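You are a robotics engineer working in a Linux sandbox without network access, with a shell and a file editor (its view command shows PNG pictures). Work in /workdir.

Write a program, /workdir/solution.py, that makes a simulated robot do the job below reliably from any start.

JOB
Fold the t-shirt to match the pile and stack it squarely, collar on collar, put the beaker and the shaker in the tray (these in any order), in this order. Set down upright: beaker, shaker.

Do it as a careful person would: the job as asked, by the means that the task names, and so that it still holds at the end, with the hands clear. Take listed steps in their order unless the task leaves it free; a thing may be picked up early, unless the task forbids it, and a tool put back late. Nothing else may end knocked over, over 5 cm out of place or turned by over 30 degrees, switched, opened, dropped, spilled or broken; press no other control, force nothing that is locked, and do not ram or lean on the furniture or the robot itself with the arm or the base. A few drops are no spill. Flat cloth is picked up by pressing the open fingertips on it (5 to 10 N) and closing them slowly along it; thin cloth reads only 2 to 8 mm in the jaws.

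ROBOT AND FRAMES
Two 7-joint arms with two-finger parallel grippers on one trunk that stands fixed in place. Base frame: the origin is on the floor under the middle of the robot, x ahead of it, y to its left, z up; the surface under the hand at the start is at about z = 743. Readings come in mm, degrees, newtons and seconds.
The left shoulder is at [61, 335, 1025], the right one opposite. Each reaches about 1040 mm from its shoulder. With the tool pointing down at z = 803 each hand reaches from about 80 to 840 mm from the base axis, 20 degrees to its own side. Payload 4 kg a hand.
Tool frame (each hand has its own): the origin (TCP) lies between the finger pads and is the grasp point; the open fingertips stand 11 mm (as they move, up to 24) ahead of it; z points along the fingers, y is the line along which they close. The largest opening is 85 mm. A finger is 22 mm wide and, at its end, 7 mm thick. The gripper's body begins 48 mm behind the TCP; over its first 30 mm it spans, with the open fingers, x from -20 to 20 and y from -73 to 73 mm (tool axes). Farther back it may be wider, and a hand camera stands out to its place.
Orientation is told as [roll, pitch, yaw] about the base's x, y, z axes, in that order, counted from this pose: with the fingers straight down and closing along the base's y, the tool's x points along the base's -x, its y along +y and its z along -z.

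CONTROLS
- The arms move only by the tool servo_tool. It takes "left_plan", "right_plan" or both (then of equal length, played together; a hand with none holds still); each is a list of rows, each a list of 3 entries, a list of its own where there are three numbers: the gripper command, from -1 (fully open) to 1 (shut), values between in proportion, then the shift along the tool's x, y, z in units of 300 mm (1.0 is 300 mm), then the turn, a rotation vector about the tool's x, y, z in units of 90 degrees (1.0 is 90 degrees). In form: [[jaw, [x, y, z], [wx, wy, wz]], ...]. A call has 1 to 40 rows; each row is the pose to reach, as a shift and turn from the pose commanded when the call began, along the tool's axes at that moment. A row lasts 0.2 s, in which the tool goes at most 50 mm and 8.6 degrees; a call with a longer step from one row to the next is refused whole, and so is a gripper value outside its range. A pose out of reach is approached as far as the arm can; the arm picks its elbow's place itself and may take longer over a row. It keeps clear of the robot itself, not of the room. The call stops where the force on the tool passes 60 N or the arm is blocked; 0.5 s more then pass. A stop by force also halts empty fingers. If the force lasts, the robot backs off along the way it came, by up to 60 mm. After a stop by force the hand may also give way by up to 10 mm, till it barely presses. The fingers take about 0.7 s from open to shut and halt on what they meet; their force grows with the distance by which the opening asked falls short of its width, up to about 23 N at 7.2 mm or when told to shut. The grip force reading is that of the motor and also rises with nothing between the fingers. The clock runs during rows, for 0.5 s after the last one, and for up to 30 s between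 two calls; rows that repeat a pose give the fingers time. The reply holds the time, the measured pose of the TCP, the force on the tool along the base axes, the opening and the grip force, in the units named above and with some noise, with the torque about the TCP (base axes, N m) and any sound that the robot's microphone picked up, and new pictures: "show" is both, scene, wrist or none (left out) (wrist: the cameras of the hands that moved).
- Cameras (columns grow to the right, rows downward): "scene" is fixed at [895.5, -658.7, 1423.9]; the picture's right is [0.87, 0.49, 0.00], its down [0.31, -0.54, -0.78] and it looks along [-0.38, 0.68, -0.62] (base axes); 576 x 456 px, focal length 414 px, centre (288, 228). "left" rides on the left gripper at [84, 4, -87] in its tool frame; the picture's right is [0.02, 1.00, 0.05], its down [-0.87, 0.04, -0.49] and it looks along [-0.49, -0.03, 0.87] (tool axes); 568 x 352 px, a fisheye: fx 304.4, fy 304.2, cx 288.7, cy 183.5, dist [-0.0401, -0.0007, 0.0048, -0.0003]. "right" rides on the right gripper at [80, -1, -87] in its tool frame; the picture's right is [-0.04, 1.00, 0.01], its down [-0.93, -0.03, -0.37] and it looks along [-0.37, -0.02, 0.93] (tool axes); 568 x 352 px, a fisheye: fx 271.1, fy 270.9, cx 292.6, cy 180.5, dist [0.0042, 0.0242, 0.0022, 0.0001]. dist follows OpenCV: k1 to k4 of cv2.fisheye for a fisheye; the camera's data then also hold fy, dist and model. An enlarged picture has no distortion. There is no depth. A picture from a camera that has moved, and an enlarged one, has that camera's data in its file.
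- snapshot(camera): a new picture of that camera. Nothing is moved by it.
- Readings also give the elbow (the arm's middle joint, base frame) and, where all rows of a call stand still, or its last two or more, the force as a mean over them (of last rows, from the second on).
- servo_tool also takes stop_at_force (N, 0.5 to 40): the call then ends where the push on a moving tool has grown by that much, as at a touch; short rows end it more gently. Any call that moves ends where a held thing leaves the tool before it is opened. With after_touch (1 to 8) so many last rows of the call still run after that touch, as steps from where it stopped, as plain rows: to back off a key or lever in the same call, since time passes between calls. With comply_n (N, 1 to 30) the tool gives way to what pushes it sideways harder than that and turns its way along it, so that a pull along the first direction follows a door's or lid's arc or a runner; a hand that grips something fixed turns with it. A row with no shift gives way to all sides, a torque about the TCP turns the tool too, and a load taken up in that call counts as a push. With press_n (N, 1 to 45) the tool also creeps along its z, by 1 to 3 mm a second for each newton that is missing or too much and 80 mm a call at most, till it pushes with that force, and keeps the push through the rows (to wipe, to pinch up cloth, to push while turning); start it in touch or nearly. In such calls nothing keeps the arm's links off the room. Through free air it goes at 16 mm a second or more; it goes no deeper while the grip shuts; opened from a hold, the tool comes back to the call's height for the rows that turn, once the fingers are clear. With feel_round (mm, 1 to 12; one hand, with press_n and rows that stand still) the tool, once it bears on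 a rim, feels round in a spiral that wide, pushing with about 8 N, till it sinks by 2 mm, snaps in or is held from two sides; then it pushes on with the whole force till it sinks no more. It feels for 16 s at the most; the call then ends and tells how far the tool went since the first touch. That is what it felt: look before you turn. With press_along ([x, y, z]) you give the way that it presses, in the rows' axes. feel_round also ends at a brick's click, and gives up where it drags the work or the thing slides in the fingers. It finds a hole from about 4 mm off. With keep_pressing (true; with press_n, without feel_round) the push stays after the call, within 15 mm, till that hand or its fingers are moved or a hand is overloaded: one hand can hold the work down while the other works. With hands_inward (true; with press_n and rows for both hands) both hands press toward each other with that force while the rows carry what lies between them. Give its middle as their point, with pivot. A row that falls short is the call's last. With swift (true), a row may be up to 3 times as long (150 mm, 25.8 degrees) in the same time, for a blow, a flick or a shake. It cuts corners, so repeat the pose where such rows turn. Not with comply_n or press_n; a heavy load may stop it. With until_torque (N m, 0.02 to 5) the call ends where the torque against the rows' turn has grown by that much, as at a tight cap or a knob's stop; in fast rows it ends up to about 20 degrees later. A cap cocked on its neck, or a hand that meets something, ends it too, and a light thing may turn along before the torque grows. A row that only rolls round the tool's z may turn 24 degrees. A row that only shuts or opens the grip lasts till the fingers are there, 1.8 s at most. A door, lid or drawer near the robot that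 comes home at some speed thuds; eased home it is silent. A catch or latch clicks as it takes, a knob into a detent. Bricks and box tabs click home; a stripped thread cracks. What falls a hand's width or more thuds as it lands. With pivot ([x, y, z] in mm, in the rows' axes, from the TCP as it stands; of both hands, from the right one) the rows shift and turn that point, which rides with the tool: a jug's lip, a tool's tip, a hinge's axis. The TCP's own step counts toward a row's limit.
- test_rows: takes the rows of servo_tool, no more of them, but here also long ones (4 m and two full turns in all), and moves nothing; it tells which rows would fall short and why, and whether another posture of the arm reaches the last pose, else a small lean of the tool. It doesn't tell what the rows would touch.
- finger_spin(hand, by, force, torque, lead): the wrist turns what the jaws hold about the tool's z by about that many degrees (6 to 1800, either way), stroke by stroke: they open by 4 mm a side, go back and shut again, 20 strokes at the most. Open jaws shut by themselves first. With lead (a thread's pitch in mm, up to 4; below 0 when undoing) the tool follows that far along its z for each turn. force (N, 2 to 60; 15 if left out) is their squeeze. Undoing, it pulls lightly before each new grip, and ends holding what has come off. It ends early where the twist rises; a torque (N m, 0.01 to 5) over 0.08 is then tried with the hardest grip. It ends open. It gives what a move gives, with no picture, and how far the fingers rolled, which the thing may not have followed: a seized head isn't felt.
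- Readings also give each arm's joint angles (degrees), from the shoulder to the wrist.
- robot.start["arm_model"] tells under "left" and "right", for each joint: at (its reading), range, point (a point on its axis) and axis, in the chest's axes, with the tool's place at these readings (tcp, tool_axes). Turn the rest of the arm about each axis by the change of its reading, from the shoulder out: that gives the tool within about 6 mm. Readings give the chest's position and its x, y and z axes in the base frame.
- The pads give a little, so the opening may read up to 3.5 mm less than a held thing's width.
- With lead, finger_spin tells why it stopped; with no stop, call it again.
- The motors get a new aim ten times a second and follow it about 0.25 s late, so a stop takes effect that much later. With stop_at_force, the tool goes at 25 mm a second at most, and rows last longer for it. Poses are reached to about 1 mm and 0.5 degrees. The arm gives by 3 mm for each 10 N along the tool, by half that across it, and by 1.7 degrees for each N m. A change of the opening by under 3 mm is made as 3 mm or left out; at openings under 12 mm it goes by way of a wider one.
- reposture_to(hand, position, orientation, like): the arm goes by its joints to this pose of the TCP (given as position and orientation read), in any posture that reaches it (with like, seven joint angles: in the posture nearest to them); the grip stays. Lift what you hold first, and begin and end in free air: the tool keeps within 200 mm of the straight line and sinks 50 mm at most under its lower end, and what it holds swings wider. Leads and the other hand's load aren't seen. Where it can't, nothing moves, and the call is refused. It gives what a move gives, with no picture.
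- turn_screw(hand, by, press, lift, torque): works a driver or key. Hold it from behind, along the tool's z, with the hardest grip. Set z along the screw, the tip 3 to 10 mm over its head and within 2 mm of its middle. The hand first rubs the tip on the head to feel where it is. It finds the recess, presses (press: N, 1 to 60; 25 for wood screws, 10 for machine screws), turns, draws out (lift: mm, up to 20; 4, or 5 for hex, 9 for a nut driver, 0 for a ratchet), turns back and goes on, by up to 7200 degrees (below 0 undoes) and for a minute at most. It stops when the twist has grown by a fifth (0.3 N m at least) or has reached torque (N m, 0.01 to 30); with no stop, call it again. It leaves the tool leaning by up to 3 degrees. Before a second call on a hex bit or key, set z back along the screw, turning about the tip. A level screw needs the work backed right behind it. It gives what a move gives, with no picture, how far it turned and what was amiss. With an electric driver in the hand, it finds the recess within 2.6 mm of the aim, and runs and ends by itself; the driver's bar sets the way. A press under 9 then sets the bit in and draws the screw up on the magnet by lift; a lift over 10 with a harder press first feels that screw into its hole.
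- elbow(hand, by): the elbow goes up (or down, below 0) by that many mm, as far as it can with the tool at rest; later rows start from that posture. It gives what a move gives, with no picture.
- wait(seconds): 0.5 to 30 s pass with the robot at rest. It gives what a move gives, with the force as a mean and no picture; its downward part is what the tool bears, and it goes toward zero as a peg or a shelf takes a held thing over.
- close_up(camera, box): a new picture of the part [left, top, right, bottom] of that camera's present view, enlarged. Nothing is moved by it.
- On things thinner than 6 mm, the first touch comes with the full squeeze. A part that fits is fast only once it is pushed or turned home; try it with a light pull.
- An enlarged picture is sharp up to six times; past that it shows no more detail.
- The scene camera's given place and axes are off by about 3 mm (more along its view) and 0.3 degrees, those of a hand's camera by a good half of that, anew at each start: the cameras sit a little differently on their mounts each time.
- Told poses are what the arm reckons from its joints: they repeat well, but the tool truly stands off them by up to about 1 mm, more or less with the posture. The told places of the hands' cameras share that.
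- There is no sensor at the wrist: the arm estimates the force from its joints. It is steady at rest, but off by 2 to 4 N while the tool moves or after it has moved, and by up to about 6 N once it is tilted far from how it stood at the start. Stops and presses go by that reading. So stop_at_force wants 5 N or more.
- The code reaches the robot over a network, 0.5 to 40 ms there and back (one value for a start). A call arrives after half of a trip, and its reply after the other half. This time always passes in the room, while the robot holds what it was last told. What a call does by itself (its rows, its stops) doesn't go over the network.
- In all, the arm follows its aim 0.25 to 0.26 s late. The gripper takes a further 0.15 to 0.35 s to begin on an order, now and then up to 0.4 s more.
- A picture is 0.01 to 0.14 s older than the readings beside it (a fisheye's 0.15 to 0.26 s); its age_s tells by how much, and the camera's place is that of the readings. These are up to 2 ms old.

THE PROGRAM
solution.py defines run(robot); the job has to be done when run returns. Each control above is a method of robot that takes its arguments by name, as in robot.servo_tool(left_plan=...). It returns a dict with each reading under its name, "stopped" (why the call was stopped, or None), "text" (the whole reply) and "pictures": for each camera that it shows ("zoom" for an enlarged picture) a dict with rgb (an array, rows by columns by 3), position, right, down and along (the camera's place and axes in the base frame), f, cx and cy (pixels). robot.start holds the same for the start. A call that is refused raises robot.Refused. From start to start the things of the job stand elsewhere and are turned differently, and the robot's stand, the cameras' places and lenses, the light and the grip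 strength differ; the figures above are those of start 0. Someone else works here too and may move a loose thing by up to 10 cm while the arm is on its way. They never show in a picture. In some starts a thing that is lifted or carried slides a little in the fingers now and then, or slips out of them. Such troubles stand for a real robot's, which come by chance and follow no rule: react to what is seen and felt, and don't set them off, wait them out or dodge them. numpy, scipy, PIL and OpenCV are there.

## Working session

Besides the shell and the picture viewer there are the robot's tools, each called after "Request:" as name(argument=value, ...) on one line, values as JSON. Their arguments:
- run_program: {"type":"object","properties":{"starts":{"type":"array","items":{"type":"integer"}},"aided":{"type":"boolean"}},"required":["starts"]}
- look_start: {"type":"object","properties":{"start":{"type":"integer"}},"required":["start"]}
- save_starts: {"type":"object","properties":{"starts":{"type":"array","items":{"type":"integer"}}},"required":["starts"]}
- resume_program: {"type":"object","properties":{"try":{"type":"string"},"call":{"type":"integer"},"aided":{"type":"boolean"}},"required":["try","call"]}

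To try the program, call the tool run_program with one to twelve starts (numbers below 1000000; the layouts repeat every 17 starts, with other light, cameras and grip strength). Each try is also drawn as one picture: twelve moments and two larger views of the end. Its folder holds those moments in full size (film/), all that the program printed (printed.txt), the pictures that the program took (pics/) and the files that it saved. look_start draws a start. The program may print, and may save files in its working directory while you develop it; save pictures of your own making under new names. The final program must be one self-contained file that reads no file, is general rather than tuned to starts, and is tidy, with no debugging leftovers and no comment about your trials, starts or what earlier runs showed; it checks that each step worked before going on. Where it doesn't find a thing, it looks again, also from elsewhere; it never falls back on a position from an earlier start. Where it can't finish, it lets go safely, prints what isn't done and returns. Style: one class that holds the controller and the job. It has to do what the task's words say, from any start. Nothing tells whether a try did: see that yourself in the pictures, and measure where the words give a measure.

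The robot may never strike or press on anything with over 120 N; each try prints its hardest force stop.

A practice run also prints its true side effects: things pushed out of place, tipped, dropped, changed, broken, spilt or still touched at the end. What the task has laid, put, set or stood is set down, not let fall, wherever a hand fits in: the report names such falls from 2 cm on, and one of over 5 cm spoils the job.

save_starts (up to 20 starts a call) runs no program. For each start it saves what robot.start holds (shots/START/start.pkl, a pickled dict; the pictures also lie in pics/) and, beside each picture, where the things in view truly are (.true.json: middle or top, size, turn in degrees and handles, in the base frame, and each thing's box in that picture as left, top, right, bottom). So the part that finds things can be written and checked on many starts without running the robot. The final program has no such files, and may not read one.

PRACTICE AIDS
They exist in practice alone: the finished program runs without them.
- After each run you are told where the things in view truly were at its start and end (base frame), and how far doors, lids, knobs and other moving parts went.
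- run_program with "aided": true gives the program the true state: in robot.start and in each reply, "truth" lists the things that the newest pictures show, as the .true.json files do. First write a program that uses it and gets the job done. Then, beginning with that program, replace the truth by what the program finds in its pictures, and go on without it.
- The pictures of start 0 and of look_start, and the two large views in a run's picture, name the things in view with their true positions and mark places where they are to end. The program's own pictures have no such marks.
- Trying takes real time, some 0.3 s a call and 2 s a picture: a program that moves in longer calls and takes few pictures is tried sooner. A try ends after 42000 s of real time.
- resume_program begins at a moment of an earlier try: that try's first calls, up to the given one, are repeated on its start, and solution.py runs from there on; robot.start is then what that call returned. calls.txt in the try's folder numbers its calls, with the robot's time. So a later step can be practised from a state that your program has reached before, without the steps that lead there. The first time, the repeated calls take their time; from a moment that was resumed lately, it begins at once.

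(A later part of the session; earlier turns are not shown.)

View /workdir/v/a.png

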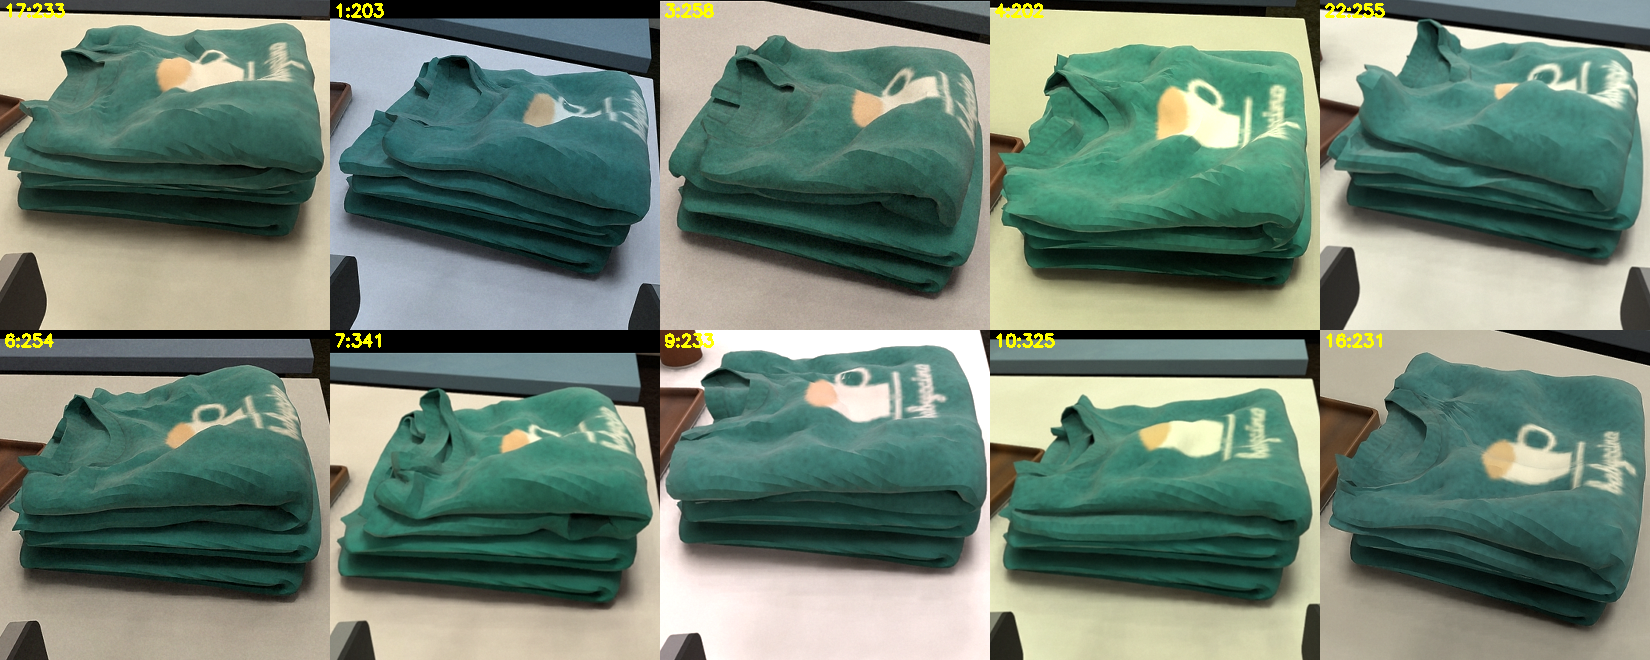

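```bash
cd /workdir && wc -l src/* && cat src/00_head.py src/10_view.py
```

```text
  162 src/00_head.py
   71 src/10_view.py
  134 src/15_shape.py
  281 src/20_motion.py
  192 src/30_survey.py
  316 src/40_cups.py
  120 src/50_cloth.py
  153 src/55_spread.py
  156 src/60_fold.py
 1585 total
"""Fold a crumpled t-shirt onto its pile, then stand the beaker and the shaker in the tray.

Lengths are in mm and angles in degrees, in the base frame. A hand's pose is the vector
[x, y, z, turn, lean, roll, gap] of its fingertips. With all angles zero the fingers point
down and close along y, with the camera on the far side; turn is about the vertical, lean
tips the fingers toward the camera's side and roll tips them along their closing line.
"""
from itertools import permutations, product

import cv2
import numpy as np
from scipy import ndimage
from scipy.sparse import coo_matrix
from scipy.sparse.csgraph import dijkstra
from scipy.spatial import cKDTree
from scipy.spatial.distance import cdist
from scipy.spatial.transform import Rotation

HANDS = ("left", "right")
SIDE = {"left": 1, "right": -1}
OTHER = {"left": "right", "right": "left"}
X, Y, Z, TURN, LEAN, ROLL, GAP = range(7)
OPEN = 85.0                 # widest opening of the jaws
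TIP = 24.0                  # shut fingertips ahead of the TCP
TABLE_GUESS = 743.0         # told height of the table, refined by touch
DEPTH = 600.0               # how far beyond the table's near edge the hands may work
CELL = 2.0                  # cell size of the maps of the table
MAP_ORIGIN = np.array([100.0, -1000.0])
MAP_SHAPE = (550, 1000)
PINCH = 26.0                # opening with which an edge of the cloth is pinched
BITE = 10.0                 # how far inside the cloth's edge the middle of such a pinch lies
PAD = 12.0                  # how far behind the fingertips a cup is held
GRIP_SHARE = 0.76           # at what share of its height a standing cup is held
LYING_SHARE = 0.6           # and one that has fallen over
CUP_LIFT = 40.0             # how high a cup is carried: over the tray's rim, and so that it would fall clear of the fingers
CUPS = {"beaker": 2.0, "shaker": 2.9}  # each cup's height over its radius
# Half the outline of the flat shirt: how far below the collar's tips, how far from its middle line.
HALF_SHIRT = np.array([(13, 0), (10, 35), (0, 54), (33, 130), (68, 185), (132, 243), (190, 200), (187, 155),
                       (434, 152), (434, 0)], float)
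SHOULDER, CUFF, HEM, CHEST = np.array([52.0, 160.0]), HALF_SHIRT[5], HALF_SHIRT[8], np.array([135.0, 0.0])
SPAN = 152.0                # how far apart the hands hold the folded shirt
# Radii of the balls that enclose an upper arm, its forearm, the hand and the hand's camera.
ARM_RADII = np.array([38] * 3 + [58] * 5 + [50] * 4 + [30])


class Trouble(Exception):
    """A step did not work out."""


def unit(vector):
    return np.asarray(vector, float) / (np.linalg.norm(vector) + 1e-9)


def heading(angle):
    return np.array([np.cos(np.radians(angle)), np.sin(np.radians(angle))])


def bearing(vector):
    return float(np.degrees(np.arctan2(vector[1], vector[0])))


def left_of(vector):
    return np.array([-vector[1], vector[0]])


def wrap(angle, period=360.0):
    return (angle + period / 2) % period - period / 2


def distance(a, b):
    return float(np.linalg.norm(np.subtract(a, b)))


def pose(xy, z, turn=0.0, lean=0.0, roll=0.0, gap=0.0):
    return np.array([xy[0], xy[1], z, turn, lean, roll, gap], float)


def changed(old, xy=None, z=None, turn=None, lean=None, roll=None, gap=None, up=0.0):
    """A copy of a pose with some of its entries replaced."""
    new = np.array(old, float)
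    if xy is not None:
        new[:2] = xy
    for index, value in ((Z, z), (TURN, turn), (LEAN, lean), (ROLL, roll), (GAP, gap)):
        if value is not None:
            new[index] = value
    new[Z] += up
    return new


def tool_axes(at):
    angles = at[..., TURN:GAP] * [1, -1, 1]
    return Rotation.from_euler("ZYX", angles, degrees=True).as_matrix() * [1, -1, -1]


def spins(angles):
    return Rotation.from_rotvec(np.outer(angles, [0, 0, 1]), degrees=True)


SPINS = spins(range(0, 360, 10))
UPRIGHT_HOLDS = Rotation.from_euler("ZY", list(product(range(0, 360, 10), range(0, -46, -15))), degrees=True)


def to_cells(points):
    return (np.asarray(points, float)[..., :2] - MAP_ORIGIN) / CELL


def to_points(cells):
    return np.asarray(cells, float) * CELL + MAP_ORIGIN


def sample(layer, points):
    """The values of a map at points of the table."""
    cells = np.clip(np.rint(to_cells(points)).astype(int), 0, np.array(MAP_SHAPE) - 1)
    return layer[cells[..., 0], cells[..., 1]]


def disc(radius):
    size = 2 * int(round(radius / CELL)) + 1
    return cv2.getStructuringElement(cv2.MORPH_ELLIPSE, (size, size))


def morph(mask, operation, radius):
    return cv2.morphologyEx(mask.astype(np.uint8), operation, disc(radius)) > 0


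def blobs(mask, least_area):
    """The connected parts of a map that cover at least that area, largest first."""
    count, labels, stats, _ = cv2.connectedComponentsWithStats(mask.astype(np.uint8))
    areas = stats[:, cv2.CC_STAT_AREA] * CELL ** 2
    return [labels == k for k in sorted(range(1, count), key=lambda k: -areas[k])
            if areas[k] >= least_area]


def outline(mask):
    """The outer border of a map's largest part, counter-clockwise seen from above."""
    contours, _ = cv2.findContours(mask.astype(np.uint8), cv2.RETR_EXTERNAL, cv2.CHAIN_APPROX_NONE)
    return to_points(max(contours, key=cv2.contourArea)[:, 0, ::-1])


def middle(mask):
    return to_points(np.argwhere(mask).mean(0))


GRID = to_points(np.moveaxis(np.indices(MAP_SHAPE), 0, -1)).astype(np.float32)


def project(picture, points):
    """Pixel columns and rows of base-frame points in a pinhole or fisheye picture."""
    axes = np.array([picture["right"], picture["down"], picture["along"]], np.float32)
    local = (points - np.asarray(picture["position"], np.float32)) @ axes.T
    x, y, z = np.moveaxis(local, -1, 0)
    if picture.get("model") == "fisheye":
        radius = np.hypot(x, y) + 1e-6
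        angle = np.arctan2(radius, z)
        scale = angle * np.polyval(np.float32([*picture["dist"][::-1], 1]), angle ** 2) / radius
    else:
        scale = 1 / np.maximum(z, 1e-3)
    columns = picture["cx"] - 0.5 + picture["f"] * x * scale
    rows = picture["cy"] - 0.5 + picture.get("fy", picture["f"]) * y * scale
    return np.where(z > 1, columns, -9).astype(np.float32), rows.astype(np.float32)


def box_corners(xs, ys, zs):
    return np.array([[x, y, z] for x in xs for y in ys for z in zs], float)


def gripper_boxes(gap):
    """Boxes in the tool frame around the fingers, their links and the gripper's body."""
    tip = TIP - 13 * (gap / OPEN) ** 3
    boxes = [box_corners((-20, 20), (-45, 45), (-80, -60))]
    for side in (-1, 1):
        inner = side * gap / 2
        boxes.append(box_corners((-11, 11), (inner, inner + side * 10), (tip - 40, tip)))
        boxes.append(box_corners((-19, 19), (inner, inner + side * 32), (-80, tip - 40)))
    return boxes


def table_view(picture, height, hidden=None):
    """A picture laid onto a level plane, balanced on the table's colour and sorted by hue."""
    points = np.dstack([GRID, np.full(MAP_SHAPE, height, np.float32)])
    columns, rows = project(picture, points)
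    free = np.ones(picture["rgb"].shape[:2], np.uint8) if hidden is None else 1 - hidden
    seen = cv2.remap(free, columns, rows, cv2.INTER_NEAREST) > 0
    rgb = cv2.remap(picture["rgb"], columns, rows, cv2.INTER_LINEAR, borderMode=cv2.BORDER_REPLICATE)
    return {"rgb": rgb.astype(np.float32), "seen": seen, "eye": np.array(picture["position"], float)}


def sort_colours(view, table):
    """Add masks of the cloth's, the beaker's and the brown things' hues to a view."""
    pixels = view["rgb"][view["seen"] & table][::7]
    if len(pixels) < 20:
        raise Trouble("the table is not in view")
    white = np.median(pixels[pixels[:, 0] >= 0.8 * np.percentile(pixels[:, 0], 95)], axis=0)
    view["rgb"] = (view["rgb"] + 2) / (white + 2)
    red, green, blue = np.moveaxis(cv2.GaussianBlur(view["rgb"], (0, 0), 0.7), -1, 0)
    a, b = np.log(green / red), np.log(blue / green)
    lit = view["seen"] & (red + green > 0.15)
    view["cloth"] = lit & (a > 0.25) & (np.abs(b) < 0.6 * a)
    view["beaker"] = lit & (b < -0.17) & (b < 1.8 * a) & (a < 0.1) & (red > 0.35)
    view["brown"] = lit & (a < -0.16) & (b > 1.7 * a) & (green < 0.65)
    view["shaker"] = view["brown"] & (a < -0.36)
    view["pale"] = lit & (red > 0.5) & (np.hypot(a, b) < 0.16)
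    return view


def filled(mask):
    return ndimage.binary_fill_holes(mask)


def hull(mask):
    corners = cv2.convexHull(np.argwhere(mask)[:, ::-1].astype(np.int32))
    return cv2.fillConvexPoly(np.zeros(MAP_SHAPE, np.uint8), corners, 1) > 0


def clearance_map(mask):
    """Each cell's distance from the nearest cell of the mask."""
    return cv2.distanceTransform((~mask).astype(np.uint8), cv2.DIST_L2, 5) * CELL


def rectangle(points):
    """Centre, unit long axis, length and width of the smallest rectangle around points."""
    centre, (length, width), angle = cv2.minAreaRect(np.float32(points))
    if width > length:
        length, width, angle = width, length, angle + 90
    return np.array(centre), heading(angle), length, width


def raised(view, points, plane, height):
    """Where points seen on a plane truly are if they lie that much above it."""
    eye = view["eye"]
    return eye[:2] + (points - eye[:2]) * (1 - height / (eye[2] - plane))
```

```bash
cd /workdir && cat src/60_fold.py
```

```text
    # ------------------------------------------------------------------ folding and stacking

    def fold_sides(self, shirt, match):
        """Turn both sleeves and sides onto the back, till the shirt is as wide as the pile; returns that strip."""
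        neck, angle, half = match["neck"], match["angle"], self.pile["width"] / 2
        for _ in range(5):
            border = turned(shirt["outline"] - neck, -angle)
            side = max((1, -1), key=lambda side: np.sum(side * border[:, 1] > half + 25))
            folds = [neck + turned(fold * (1, side), angle) for fold in self.side_folds(border * [1, side], half)]
            if not folds:
                break
            across = side * heading(angle + 90)
            try:
                self.fold_over(folds, across)
                neck = neck + 0.4 * PINCH * across  # closing fingers draw the cloth toward them
            except Trouble as trouble:
                self.report(trouble)
            shirt = self.see_shirt(middle(shirt["mask"]), 320)
            strip = squared(shirt["mask"], angle)
            if strip["width"] < self.pile["width"] + 24:
                if self.is_even(strip):
                    return strip
                break
            border, normals = ring(shirt["outline"], 6)
            neck, angle = settle_guess(cKDTree(border), normals, neck, angle)
            if sample(shirt["mask"], neck + turned(FABRIC[np.abs(FABRIC[:, 1]) < half - 30], angle)).mean() < 0.92:
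                break
        raise Trouble("the shirt's sides did not fold straight")

    def side_folds(self, border, half):
        """Where to pinch the sleeve and the hem that stand out on the left of a border, and where to crease them."""
        sleeve = border[(border[:, 0] > SHOULDER[0] + 20) & (border[:, 0] < CUFF[0] + 15)]
        skirt = border[border[:, 0] > 0.75 * HEM[0]]
        skirt = skirt[np.abs(skirt[:, 0] - skirt[skirt.sum(1).argmax(), 0] + 20) < 4]
        folds = []
        for part, allowance in ((sleeve, 10), (skirt, 3)):
            (place, tip), opposite = part[part[:, 1].argmax()], -part[:, 1].min()
            wanted = half + (0.7 * (half - 2 - opposite) if abs(opposite - half) < 30 else 0)
            if tip > wanted + 24:
                folds.append(np.array([(place, tip - BITE), (place, wanted + allowance)]))
        return folds

    def is_even(self, strip):
        """Whether the shirt with its sides folded is straight and at full length, with the neck in its middle."""
        border = cKDTree(turned(outline(strip["mask"]) - strip["centre"], -bearing(strip["axis"])))
        necks = np.mgrid[-8:9:2, -44:45:2].reshape(2, -1).T - [strip["length"] / 2, 0]
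        neck = necks[np.minimum(border.query(necks[:, None] + EDGE[ON_NECK])[0], 6).mean(1).argmin()]
        return (strip["width"] > self.pile["width"] - 16 and strip["length"] > 0.95 * HEM[0] and strip["fill"] > 0.82
                and abs(neck[1]) < 22)

    def fold_over(self, folds, across):
        """Pinch one or two places of a side and lead each in an arc over its crease."""
        arc, paths = np.linspace(0, np.pi, 13), []
        for grip, crease in folds:
            arm = distance(grip, crease)
            heights = 0.85 * arm * np.abs(np.sin(arc)) ** 1.5 + (self.WIPE + arm / 16) * arc / np.pi
            paths.append(np.c_[crease + np.outer(arm * np.cos(arc), across), heights,
                               np.full(len(arc), bearing(across) + 90), np.cos(arc)])
        poses = self.steer_hands([dict(zip(order, paths)) for order in permutations(HANDS)])
        self.carry_cloth(poses, -42 * across, rise=5)

    def end_grips(self, mask, axis, bite):
        """Two places to pinch side by side, that far inside the end of a folded shirt that an axis points from."""
        border = turned(outline(mask), -bearing(axis))
        end = border[np.abs(border[:, 0] - border[:, 0].min() - 50) < 15, 1]
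        ends = [(border[np.abs(border[:, 1] - side) < 8, 0], side)
                for side in (end.max() + end.min() + np.array([SPAN, -SPAN])) / 2]
        ends = [(rim[rim < border[:, 0].min() + 50], side) for rim, side in ends]
        if not all(len(rim) for rim, _ in ends):
            raise Trouble("the folded shirt is too narrow")
        return turned([(np.median(rim) + bite, side) for rim, side in ends], bearing(axis))

    def fold_across(self, strip):
        """Bring the hem over onto the shoulders."""
        centre, axis, length, gap = strip["centre"], strip["axis"], strip["length"], self.ACROSS
        grips = self.end_grips(strip["mask"], -axis, gap / 2 - 3)
        way = centre + (1.5 * gap + self.STAIR - length / 2) * axis - grips.mean(0)
        arm, line = np.linalg.norm(way) / 2, (bearing(mirrored(grips[0] - grips[1], 0, axis)), SPAN - 4)
        stations = [(grips.mean(0) + share * way, height, *line)
                    for share, height in ((0.25, 0.65 * arm), (0.5, 0.85 * arm), (0.75, 0.55 * arm), (1, 18))]
        poses = self.steer_hands(self.swings(grips, [axis] * 2, stations, [-axis] * 2))
        self.carry_cloth(poses, -(gap + 22) * axis, gap, 8)

    def turn_onto(self, folded, level, goal, top):
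        """Lift the folded shirt from a level by its shoulders and hem, and lay it turned over on a goal at another.

        It hangs still before it touches down, and is drawn along only while the hands bear most of it, for
        it would take the pile's top shirt with it.
        """
        axis, gap = folded["axis"], np.clip(1.5 * (folded["length"] - HEM[0] / 2) + self.DEEP, 42, 70)
        grips = self.end_grips(folded["mask"], -axis, gap / 2 - 2)
        held = turned(grips - folded["centre"], -bearing(axis)) - [gap / 2, 0]
        goals = goal["centre"] + turned(held * [1, -1] + [self.ONWARD, -3], bearing(goal["axis"]))
        hanging, line = folded["length"] / 2 + held[:, 0].mean(), (bearing(goals[0] - goals[1]), distance(*goals))
        high = max(level, top) + hanging + 25
        stations = [(grips.mean(0) - share * hanging * axis, height, bearing(grips[0] - grips[1]), line[1])
                    for share, height in ((0.4, level + 0.6 * hanging), (0.75, high))]
        stations += [(goals.mean(0) - back * goal["axis"], height, *line)
                     for back, height in [(hanging + self.DRAG, high)] * 7 + [(hanging + self.DRAG, top + hanging - 10),
                                          (0.55 * hanging, top + 0.75 * hanging), (18, top + 0.42 * hanging), (0, top + 12)]]
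        choices = self.swings(grips, [axis] * 2, stations, [goal["axis"]] * 2, level)
        # With the fingers tipped inward, the outer one gets down to the lowest layer.
        poses = self.steer_hands(choices, -self.TILT * axis) or self.steer_hands(choices, -5 * axis)
        self.carry_cloth(poses, (gap + 22) * goal["axis"], gap, self.RISE)

    def matches_pile(self, folded):
        """Whether a folded shirt is square and has the pile's size."""
        return max(abs(folded[size] - self.pile[size]) for size in ("length", "width")) < 22 and folded["fill"] > 0.85

    def lies_on_pile(self, folded):
        """Whether the stack is as neat as the pile was, with its print and its edges over the pile's."""
        return (self.matches_pile(folded) and distance(folded["print"], self.pile["print"]) < 20
                and clearance_map(self.pile["mask"])[folded["mask"]].max() < 18)

    def fold_and_stack(self):
        strip = self.fold_sides(*self.spread())
        self.fold_across(strip)
        self.stack({"centre": strip["centre"] - strip["length"] / 4 * strip["axis"], "axis": -strip["axis"]})

    def stack(self, place):
        """Lay the shirt that lies folded at a place on the pile; take it off again if it does not lie squarely."""
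        for _ in range(3):
            folded = squared(self.see_shirt(place["centre"], 220)["mask"], bearing(place["axis"]))
            if not self.matches_pile(folded):
                break
            self.go_home("left")
            self.find_pile()
            self.turn_onto(folded, 0, self.pile, self.pile_height)
            self.go_home("left")
            stack = self.see_folded(self.pile["centre"], self.pile_height + 15, bearing(self.pile["axis"]))
            if self.lies_on_pile(stack):
                del self.places["shirt"]
                return
            self.turn_onto(stack, self.pile_height, place, 0)
        raise Trouble("the folded shirt does not match the pile")

    # ------------------------------------------------------------------ the job

    def report(self, trouble):
        print(f"Trying again: {trouble}.")

    def persist(self, step, tries):
        """Do a step; when it goes wrong, let go, look at everything afresh and try it again."""
        for attempt in range(tries):
            try:
                if attempt:
                    self.set_gap(OPEN, *HANDS)
                    self.take_stock()
                    for name in CUPS:
                        self.stand_up(name)
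                step()
                return True
            except (Trouble, self.robot.Refused) as trouble:
                self.report(trouble)
        return False
```

```bash
cd /workdir && cat src/20_motion.py && cat base.py e6.py build.py ed.py
```

```text
class Job:
    """The controller of both arms and the steps of the job."""

    def __init__(self, robot):
        self.robot = robot
        self.reading = robot.start
        self.table_z, self.settled = TABLE_GUESS, True
        self.at = {hand: self.measured_pose(hand) for hand in HANDS}
        chest = np.array(robot.start["chest position"])
        model = robot.start["arm_model"]
        self.shoulder = {hand: chest + [*model[hand]["point"][0][:2], 0] for hand in HANDS}
        joints = np.array(model["left"]["point"])
        self.upper_arm = distance(joints[1], joints[3])
        self.forearm = distance(joints[3], joints[5])
        self.hand_length = distance(joints[5], model["left"]["tcp"]) + TIP
        self.mount = {}
        for hand in HANDS:
            (tcp, axes), camera = self.measured_frame(hand), robot.start["pictures"][hand]
            self.mount[hand] = {key: axes.T @ camera[key] for key in ("right", "down", "along")}
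            self.mount[hand]["position"] = axes.T @ (camera["position"] - tcp)
        self.table = (np.abs(GRID[..., 0] - 620) < 180) & (np.abs(GRID[..., 1]) < 400)
        self.origin, self.ahead, self.along = np.array([250.0, 0.0]), heading(0), heading(90)
        self.ends = self.pile = self.pile_height = None
        self.chance = np.random.default_rng(0)
        self.places, self.cups, self.radii = {}, {}, dict.fromkeys(CUPS, 27.0)

    # ------------------------------------------------------------------ motion

    def measured_frame(self, hand):
        """The TCP and the tool's axes as last read."""
        turn = Rotation.from_euler("xyz", self.reading[hand + "_orientation"], degrees=True)
        return np.array(self.reading[hand + "_position"], float), turn.as_matrix() * [-1, 1, -1]

    def measured_pose(self, hand):
        tcp, axes = self.measured_frame(hand)
        turn, lean, roll = Rotation.from_matrix(axes * [1, -1, -1]).as_euler("ZYX", degrees=True)
        return np.array([*(tcp + TIP * axes[:, 2]), turn, -lean, roll, self.gap(hand)])

    def gap(self, hand):
        return self.reading[hand + "_finger_gap"]

    def force(self, hand):
        return np.array(self.reading[hand + "_force"], float)

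    def azimuth(self, hand, xy):
        return bearing(np.subtract(xy[:2], self.shoulder[hand][:2]))

    def joints_for(self, hand, at):
        """Joint angles of the elbow-up posture for poses, and how far they are from full stretch."""
        axes = tool_axes(at)
        x, y, z = (at[..., :3] - self.hand_length * axes[..., 2] - self.shoulder[hand]).T
        span, a, b = np.sqrt(x * x + y * y + z * z), self.upper_arm, self.forearm
        bend = np.arccos(np.clip((span ** 2 - a * a - b * b) / (2 * a * b), -1, 1))
        rise = np.arccos(np.clip((span ** 2 + a * a - b * b) / (2 * a * span), -1, 1))
        swing, pitch = np.arctan2(y, x), np.arccos(z / span) - rise
        forearm = Rotation.from_euler("ZY", np.stack([swing, pitch + bend], -1))
        local = forearm.inv().as_matrix() @ (axes * [-1, -1, 1])
        twist = np.arctan2(local[..., 1, 2], local[..., 0, 2])
        spin = np.arctan2(local[..., 2, 1], -local[..., 2, 0])
        flex = np.arccos(np.clip(local[..., 2, 2], -1, 1))
        over = (flex < np.pi / 4) & (np.abs(twist) > np.pi / 2)
        twist, spin = (SIDE[hand] * wrap(angle + np.pi * over, 2 * np.pi) for angle in (twist, spin))
        joints = [-SIDE[hand] * swing, pitch, 0 * bend, bend, twist, np.where(over, -flex, flex), spin]
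        return np.degrees(joints), a + b - span

    def ease(self, hand, at):
        """Least margin of poses to the arm's limits, in degrees or the like; below 0: out of reach."""
        joints, slack = self.joints_for(hand, at)
        return np.min([(slack - 12) / 3, 141 - joints[3], 125 - abs(joints[4]), 113 - joints[5],
                       165 - abs(joints[6])], axis=0)

    def arm_balls(self, hand, poses):
        """The centres of the balls that enclose an arm, for each of several poses."""
        axes, (swing, pitch) = tool_axes(poses), np.radians(self.joints_for(hand, poses)[0][:2])
        upper = [np.sin(pitch) * np.cos(swing), -SIDE[hand] * np.sin(pitch) * np.sin(swing), np.cos(pitch)]
        *arm, elbow = (self.shoulder[hand] + share * self.upper_arm * np.transpose(upper)
                       for share in (0.52, 0.66, 0.8, 1))
        wrist, body = (poses[:, :3] - back * axes[..., 2] for back in (self.hand_length, 70))
        camera = poses[:, :3] + axes @ (self.mount[hand]["position"] - [0, 0, TIP + 10])
        return np.stack([*arm, *np.linspace(elbow, wrist, 5), *np.linspace(wrist, body, 5)[1:], camera], 1)

    def steer(self, hand, path, obstacles, least_lean, tilt):
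        """Cost and poses of leading pinched cloth along rows of x, y, height, edge and side.

        Edge is the bearing of the held edge, and side goes from 1 to -1 where the cloth is turned
        over. The hand closes about across that edge, turns with it so as not to twist it, leans as
        little and as steadily as it can and keeps clear of the other arm's balls. At first its fingers
        are tipped along their closing line toward the tilt, a level vector in degrees.
        """
        turns, leans = np.mgrid[-160:161:10, least_lean:76:7.5].reshape(2, -1)
        turns += 10 * round(self.azimuth(hand, path[0]) / 10) + wrap(path[0, 3], 10)
        poses = np.zeros((len(path), len(turns), 7))
        poses[..., :3], poses[..., TURN], poses[..., LEAN] = path[:, None, :3], turns, leans
        poses[..., ROLL] = np.outer(np.maximum(1 - np.arange(len(path)) / 4, 0), tilt @ heading(turns + 90))
        poses[..., :2] += (heading(turns) * np.minimum(leans / 4, 5)).T
        poses[..., Z] += self.table_z + 11 * np.sin(np.radians(leans))
        ease = np.array([self.ease(hand, row) for row in poses])
        for row, margins, balls in zip(poses, ease, obstacles):
            apart = (cdist(self.arm_balls(hand, row).reshape(-1, 3), balls) - ARM_RADII).min(1)
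            margins[:] = np.minimum(margins, (apart.reshape(len(row), -1) - ARM_RADII).min(1) / 8)
        weight = np.r_[1, np.full(len(path) - 2, 1 / len(path)), 1][:, None]
        strain = weight * (leans * (1 + (leans > 50)) / 2 + np.abs(turns - turns.mean()) / 30)
        strain += np.maximum(4 - ease, 0) * np.where(ease < 1, 400, 1)
        steps = ((turns - turns[:, None]) ** 2 + (leans - leans[:, None]) ** 2) / 200
        nearby = np.argsort(steps, axis=1)[:, :21]
        step_costs, plans = np.take_along_axis(steps, nearby, 1), []
        askews = wrap(turns - path[0, 3], 180)
        first_costs = strain[0] + askews ** 2 / 60
        for first in np.argsort(first_costs - leans / 3)[:70]:
            wanted = turns[first] + path[:, 3:4] - path[0, 3] + askews[first] * (path[:, 4:] - 1)
            costs = strain + weight * ((turns - wanted) ** 2 + (leans - leans[first]) ** 2) / 60
            costs[1:] += weight[1:] * np.maximum(leans[first] - leans, 0) / 2.5
            totals = [np.where(np.arange(len(turns)) == first, first_costs, np.inf)]
            for cost in costs[1:]:
                totals.append(cost + (totals[-1][nearby] + step_costs).min(1))
            plans.append(totals)
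        totals = min(plans, key=lambda totals: totals[-1].min())
        states = [totals[-1].argmin()]
        for total in totals[-2::-1]:
            states.append(nearby[states[-1]][(total[nearby[states[-1]]] + step_costs[states[-1]]).argmin()])
        best = poses[np.arange(len(path)), states[::-1]]
        best[1:-1, TURN:GAP] = (best[:-2] + 2 * best[1:-1] + best[2:])[:, TURN:GAP] / 4
        best[:, :2] = path[:, :2] + heading(best[:, TURN]).T * min(best[0, LEAN] / 4, 5)  # held by the pads' lower corner
        return totals[-1].min(), best

    def steer_hands(self, choices, tilt=(0, 0)):
        """The poses for the cheapest of several choices of a path per hand, or None."""
        plans = []
        for choice, least_lean in product(choices, (0, 22.5, 37.5)):
            for order in permutations(choice):
                other, count = OTHER[order[0]], len(choice[order[0]])
                spots = choice[other][:, :3] + [0, 0, self.table_z + 90] if other in choice else np.zeros((count, 3))
                obstacles, total, poses = np.repeat(spots[:, None], len(ARM_RADII), 1), 0, {}
                for hand, lean in zip(order, (least_lean, 0)):
                    cost, poses[hand] = self.steer(hand, choice[hand], obstacles, lean, tilt)
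                    obstacles, total = self.arm_balls(hand, poses[hand]), total + cost
                if total < 1000:
                    plans.append((total + 20 * max(10 - self.room_above(poses), 0), poses))
        return min(plans, key=lambda plan: plan[0])[1] if plans else None

    def room_above(self, poses):
        """The least gap between the arms as they come down to their first poses and rise from their last."""
        if len(poses) < 2:
            return np.inf
        balls = [self.arm_balls(hand, np.array([changed(path[end], up=60) for end in (0, -1)]))
                 for hand, path in poses.items()]
        return min((cdist(a, b) - ARM_RADII - ARM_RADII[:, None]).min() for a, b in zip(*balls))

    def move(self, speed=240.0, spin=42.0, **options):
        """Lead the hands through lists of poses (left=..., right=...), in step with each other.

        Other options go to servo_tool. Returns why the move was stopped, or None.
        """
        paths = {hand: np.vstack([self.at[hand], options.pop(hand)])
                 for hand in HANDS if hand in options}
        rows = {hand: [] for hand in paths}
        for leg in range(max(len(path) for path in paths.values()) - 1):
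            ends = {hand: path[np.minimum([leg, leg + 1], len(path) - 1)]
                    for hand, path in paths.items()}
            seconds = 0.1
            for first, last in ends.values():
                turn, lean, roll = np.abs(last - first)[TURN:GAP]
                angle = np.hypot(turn + roll, lean)
                way = distance(first[:3], last[:3]) + TIP * np.radians(angle)
                seconds = max(seconds, way / speed, angle / spin)
            count = int(np.ceil(seconds / 0.2 - 1e-6))
            for hand, (first, last) in ends.items():
                rows[hand] += list(np.linspace(first, last, count + 1)[1:])
        if speed > 245 or spin > 42:
            options["swift"] = True
        while any(rows.values()):
            count = min(self.rows_in_one_call(hand, poses) for hand, poses in rows.items())
            stopped = self.play({hand: poses[:count] for hand, poses in rows.items()}, **options)
            if stopped or not all(self.arrived(hand, poses[count - 1]) for hand, poses in rows.items()):
                return stopped
            rows = {hand: poses[count:] for hand, poses in rows.items()}
        return None

    def rows_in_one_call(self, hand, poses):
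        turned = np.abs(np.array(poses[:40]) - self.at[hand])[:, TURN:GAP].sum(1)
        return int(np.argmax(turned > 170)) if turned.max() > 170 else len(turned)

    def play(self, rows, **options):
        """One call of servo_tool through the given poses."""
        for hand, poses in rows.items():
            axes = tool_axes(self.at[hand])
            tcp = self.at[hand][:3] - TIP * axes[:, 2]
            plan = []
            for at in poses:
                goal = tool_axes(at)
                shift = axes.T @ (at[:3] - TIP * goal[:, 2] - tcp)
                turn = Rotation.from_matrix(axes.T @ goal).as_rotvec(degrees=True)
                jaw = float(np.clip(1 - 2 * at[GAP] / OPEN, -1, 1))
                plan.append([jaw, (shift / 300).tolist(), (turn / 90).tolist()])
            options[hand + "_plan"] = plan
        self.reading = self.robot.servo_tool(**options)
        stopped = self.reading["stopped"]
        if not stopped and options.get("swift") and any(
                distance(self.measured_pose(hand)[:3], poses[-1][:3]) > 6 for hand, poses in rows.items()):
            self.rest()  # a stretched arm overshoots for a moment
        for hand, poses in rows.items():
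            self.note_pose(hand, poses[-1])
        return stopped

    def note_pose(self, hand, asked):
        """Take the measured pose as the hand's own, with the opening that was asked for."""
        at, self.settled = self.measured_pose(hand), False
        self.at[hand] = changed(at, turn=asked[TURN] + wrap(at[TURN] - asked[TURN]), gap=asked[GAP])

    def arrived(self, hand, goal):
        miss = self.at[hand] - goal
        return np.linalg.norm(miss[:3]) < 8 and np.abs(miss[TURN:GAP]).max() < 4

    def reposture(self, hand, goal):
        """Go to a pose by the joints, into the elbow-up posture."""
        axes = tool_axes(goal)
        angles = Rotation.from_matrix(axes * [-1, 1, -1]).as_euler("xyz", degrees=True)
        try:
            self.reading = self.robot.reposture_to(
                hand=hand, position=(goal[:3] - TIP * axes[:, 2]).tolist(),
                orientation=angles.tolist(), like=self.joints_for(hand, goal)[0].tolist())
        except self.robot.Refused:
            return False
        self.note_pose(hand, changed(goal, gap=self.at[hand][GAP]))
        return self.arrived(hand, goal)

    def rest(self, seconds=0.5):
        self.reading = self.robot.wait(seconds=seconds)
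        self.settled = True

    def within_reach(self, hand, at, most_lean=90):
        """The pose with its lean changed no more than the arm needs, or None."""
        for lean in sorted(range(0, most_lean + 1, 5), key=lambda lean: abs(lean - at[LEAN])):
            if self.ease(hand, changed(at, lean=lean)) > 2:
                return changed(at, lean=lean)
        return None

    def travel(self, clear=150.0, **goals):
        """Bring empty hands to poses, keeping that far above the table on the way."""
        paths = {hand: np.array([self.above(hand, self.at[hand], clear), self.above(hand, goal, clear), goal])
                 for hand, goal in goals.items()}
        needed = [any(self.at[hand][Z] < path[0][Z] - 5 for hand, path in paths.items()),
                  any(path[2][Z] < path[1][Z] for path in paths.values()), True]
        self.move(speed=450, spin=110, **{hand: path[needed] for hand, path in paths.items()})
        for attempt in range(3):
            short = {hand: goal for hand, goal in goals.items() if not self.arrived(hand, goal)}
            for hand, goal in short.items():
                if attempt:
                    self.move(**{hand: self.above(hand, self.at[hand], 200)})
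                    self.approach(hand, goal)
                self.move(**{hand: [self.above(hand, goal, clear), goal]})
        for hand, goal in goals.items():
            drift = self.reading[hand + "_joint angles"][0] - self.joints_for(hand, goal)[0][0]
            if abs(drift) > 40 and self.at[hand][Z] > self.table_z + 160:
                self.reposture(hand, goal)
            if not self.arrived(hand, goal):
                raise Trouble(f"the {hand} hand does not get to its place")

    def approach(self, hand, goal):
        """Bring a raised hand over a pose in the elbow-up posture, or beside it if the other arm is in the way."""
        for aside in (0, 120, 240):
            if self.reposture(hand, self.above(hand, changed(goal, goal[:2] + aside * SIDE[hand] * self.along), 170)):
                return

    def above(self, hand, at, height):
        """The pose raised to at least that height, and drawn in if that lies beyond the arm's stretch."""
        at = changed(at, z=max(at[Z], self.table_z + height))
        excess = max(12 - self.joints_for(hand, at)[1], 0)
        return changed(at, at[:2] - 1.2 * excess * heading(self.azimuth(hand, at)))

    def home(self, hand):
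        """The pose, out of the way, from which a hand's camera sees its half of the table."""
        return pose(self.spot(90, SIDE[hand] * 330), self.table_z + 520, lean=30, gap=OPEN)

    def go_home(self, *hands, shift=0):
        goals = {hand: changed(self.home(hand), self.home(hand)[:2] + shift) for hand in hands}
        self.travel(**{hand: self.within_reach(hand, goal) for hand, goal in goals.items()})

    def set_gap(self, gap, *hands):
        self.move(**{hand: changed(self.at[hand], gap=gap) for hand in hands})

class Base(Job):
    def report(s,t): log('TROUBLE',t)
    def measure_cup(s,view,name):
        c=Job.measure_cup(s,view,name); t=s.robot.truth.get(name)
        if t: log('CUP',name,c and (I(c[0]-t['centre'][:2]),I(2*c[1]-t['size'][0])),t['tilt'])
        return c
    def cup_top(s,h,name):
        r=Job.cup_top(s,h,name); t=s.robot.truth.get(name); log('TOP',s.robot.n,name,r is not None and t and I(r-t['centre'][:2]),t and t['tilt']); return r
    def see_lying(s,h,name):
        r=Job.see_lying(s,h,name); t=s.robot.truth.get(name); log('LYING',s.robot.n,name,r and round(r),t and (I(s.cups[name]-t['centre'][:2]),t['tilt'],t['yaw'],I(t['centre']))); return r
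    def tray_below(s,h):
        r=Job.tray_below(s,h); log('TRAY',s.robot.n,r); return r
    def keep(s,rgb,mask,printed,lines=()):
        t=s.robot.truth.get('teal t-shirt'); m=t['own_corners']+[t['neck']] if t else []
        save_map(f'map{s.robot.n:03}',rgb*1.15,m,lines)
        np.savez_compressed(f'see{s.robot.n:03}.npz',mask=mask,printed=printed,truth=m,frame=[s.origin,s.ahead,s.lane()],z=s.table_z)
    def see_shirt(s,*a,**k):
        r=Job.see_shirt(s,*a,**k); v=r['views']
        use=v[0]['seen']&(((GRID-middle(r['mask']))@s.along>0)|~v[-1]['seen'])
        s.keep(np.where(use[...,None],v[0]['rgb'],v[-1]['rgb']),r['mask'],r['printed'])
        log('SEE',s.robot.n,'area',r['mask'].sum()*4,'rect',I(rectangle(r['outline'])[2:]))
        return r
    def see_folded(s,place,level,*a,**k):
        r=Job.see_folded(s,place,level,*a,**k)
        if _sys._getframe(1).f_code.co_name!='find_pile': s.keep(r['view']['rgb'],r['mask'],r['mask'],[outline(s.pile['mask'])])
        log('FOLDED',s.robot.n,I(r['centre']),round(bearing(r['axis']),1),I([r['length'],r['width']]),round(r['fill'],3),'print',I(turned(r['print']-r['centre'],-bearing(r['axis']))),*(['on pile',I(turned(r['print']-s.pile['print'],-bearing(r['axis']))),round(clearance_map(s.pile['mask'])[r['mask']].max())] if level>30 else []))
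        t=s.robot.truth.get('teal t-shirt')
        if t and len(a): log('INSIDE',I(turned(np.array(t['own_corners']+[t['neck']])[:,:2]-r['centre'],-bearing(r['axis']))))
        return r
    def let_go(s,*a,**k):
        if _sys._getframe(1).f_code.co_name=='carry_cloth':
            for h in k: s.robot.snapshot(camera=h)
        return Job.let_go(s,*a,**k)
    def judge(s):
        c,a=s.pile['centre'],bearing(s.pile['axis'])
        try:
            s.travel(right=s.within_reach('right',pose(c+turned((-40,190),a),s.table_z+110,a-80,75,gap=OPEN)))
            s.look('right',c,170); s.move(right=changed(s.at['right'],up=100)); s.approach('right',pose(c,0,gap=OPEN))
        except Exception as e: log('no side view',e)
        t,p=s.robot.truth.get('teal t-shirt'),s.robot.truth.get('folded teal t-shirt')
        if t: log('RESULT',I(turned(np.array(t['corners']+[t['neck']])[:,:2]-s.true_pile['centre'][:2],-s.true_pile['yaw']-90)),'top',t['top_z']-s.true_pile['foot_top_z'][1])
    def survey(s):
        Job.survey(s); s.true_pile=s.robot.truth.get('folded teal t-shirt')
    def matches_pile(s,f):
        t=s.robot.truth.get('teal t-shirt')
        if 'view' not in f: log('DO stack',s.robot.n,I([f['length'],f['width'],100*f['fill']]),round(wrap(bearing(f['axis'])-bearing(s.ahead),180)),'\n INSIDE',t and I(turned(np.array(t['own_corners']+[t['neck']])[:,:2]-f['centre'],-bearing(f['axis']))))
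        return Job.matches_pile(s,f)
    def is_even(s,f):
        r=Job.is_even(s,f); log('NOTE strip',I([f['length'],f['width'],100*f['fill']]),r); return r
    def lies_on_pile(s,f):
        r=Job.lies_on_pile(s,f); log('NOTE piled',I([f['length'],f['width'],100*f['fill']]),I(turned(f['print']-s.pile['print'],-bearing(f['axis']))),round(clearance_map(s.pile['mask'])[f['mask']].max()),r); return r
def _trace(name):
    def wrapped(s,*a,**k):
        log('DO',name,s.robot.n,*[round(x['score'],2) for x in a if isinstance(x,dict) and 'score' in x],*(['S' if EDGE[a[1][0][0]][0]<200 else 'H',round(a[2]-bearing(s.ahead)),a[3]] if name=='plan_lay' else []))
        return getattr(Job,name)(s,*a,**k)
    setattr(Base,name,wrapped)
for _n in ('plan_lay','draw_out','fold_sides','fold_over','fold_across','fill_tray'): _trace(_n)
class Dev(Base):
    def main(s):
        s.survey()
        T=s.robot.truth;p=T['folded teal t-shirt']
        s.rng=np.random.default_rng(int(abs(p['centre'][0]*1000+p['centre'][1])))
        c=lambda *a:a[s.rng.integers(len(a))]
        s.WIPE=8; s.STAIR=10; s.ONWARD=0; s.ACROSS=34; s.SHOULDER=np.array([57.,168.])
        s.DEEP=c(32,44); s.RISE=c(9,17); s.DRAG=c(8,22); s.TILT=11
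        log('VARIANT',s.DEEP,s.RISE,s.DRAG)
        s.persist(s.clear_the_table,4)
        try: s.persist(s.fold_and_stack,2)
        except StopIteration: pass
        s.judge()
        a=bearing(s.pile['axis'])
        for y in (55,-55):
            P=[s.reaching('right',pose(s.pile['centre']+turned((x,y),a),s.table_z+s.pile_height+h,a-90)) for x,h in ((40,70),(50,32),(80,20),(130,14),(130,80))]
            s.travel(right=P[0]); s.move(speed=120,right=P[1:])
        s.see_folded(s.pile["centre"], s.pile_height + 15, a); s.judge()
    def lies_on_pile(s,f):
        Base.lies_on_pile(s,f); raise StopIteration
    def move(s,speed=240.,spin=42.,**o):
        f=_sys._getframe(1);who=[]
        while f: who.append(f.f_code.co_name); f=f.f_back
        if 'turn_onto' in who and who[0]=='let_go':
            for a,b in ((0,2),(2,3),(3,5)):
                Base.move(s,speed,spin,**{h:p[a:b] for h,p in o.items()})
                for h in HANDS: s.robot.snapshot(camera=h)
        else: return Base.move(s,speed,spin,**o)
    def lies_ready(s,shirt,b,lays):
        neck,angle=b['neck'],b['angle'];m=shirt['mask']
        missing = sample(clearance_map(m), neck + turned(EDGE, angle))
        extra = cKDTree(np.vstack([EDGE, FABRIC])).query(turned(outline(m) - neck, -angle))[0]
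        if m.sum()*4>115000: log('NOTE',I([missing[np.abs(EDGE[:, 1]) < 80].max(),missing[np.abs(EDGE[:, 1]) < 160].max(),missing.max(),extra.max(),wrap(angle-bearing(s.ahead))]))
        r=Base.lies_ready(s,shirt,b,lays)
        if not r and _time.time()-_T0>2200: raise Exception('time')
        return r
import sys,glob
s=''.join(open(f).read() for f in sorted(glob.glob('src/*.py')))
if len(sys.argv)>1:
    if '\ndef run(robot)' in s: s=s[:s.index('\ndef run(robot)')]
    import pickle; s+='\n_MODEL = '+repr(pickle.load(open('shots/3/start.pkl','rb'))['arm_model'])+'\n'
    s+=open('dbg.py').read()+''.join(open(f).read() for f in sys.argv[1:])
compile(s,'solution.py','exec')
open('solution.py','w').write(s)
import re,glob
def rep(f,a,b):
    f=glob.glob(f'/workdir/src/{f}*.py')[0] if not f.endswith('.py') else '/workdir/'+f
    s=open(f).read(); assert s.count(a)==1,(s.count(a),a); open(f,'w').write(s.replace(a,b))
def put(name,text):
    """replace the function or method of that name in src by text"""
    for f in sorted(glob.glob('/workdir/src/*.py')):
        s=open(f).read(); m=re.search(r'^( *)def '+name+r'\(.*\n(?:(?:\1 +.*)?\n)*',s,re.M)
        if m:
            open(f,'w').write(s[:m.start()]+(text.strip('\n')+('\n\n' if m.group(1) else '\n\n\n') if text else '')+s[m.end():]); return
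    raise Exception(name)
```

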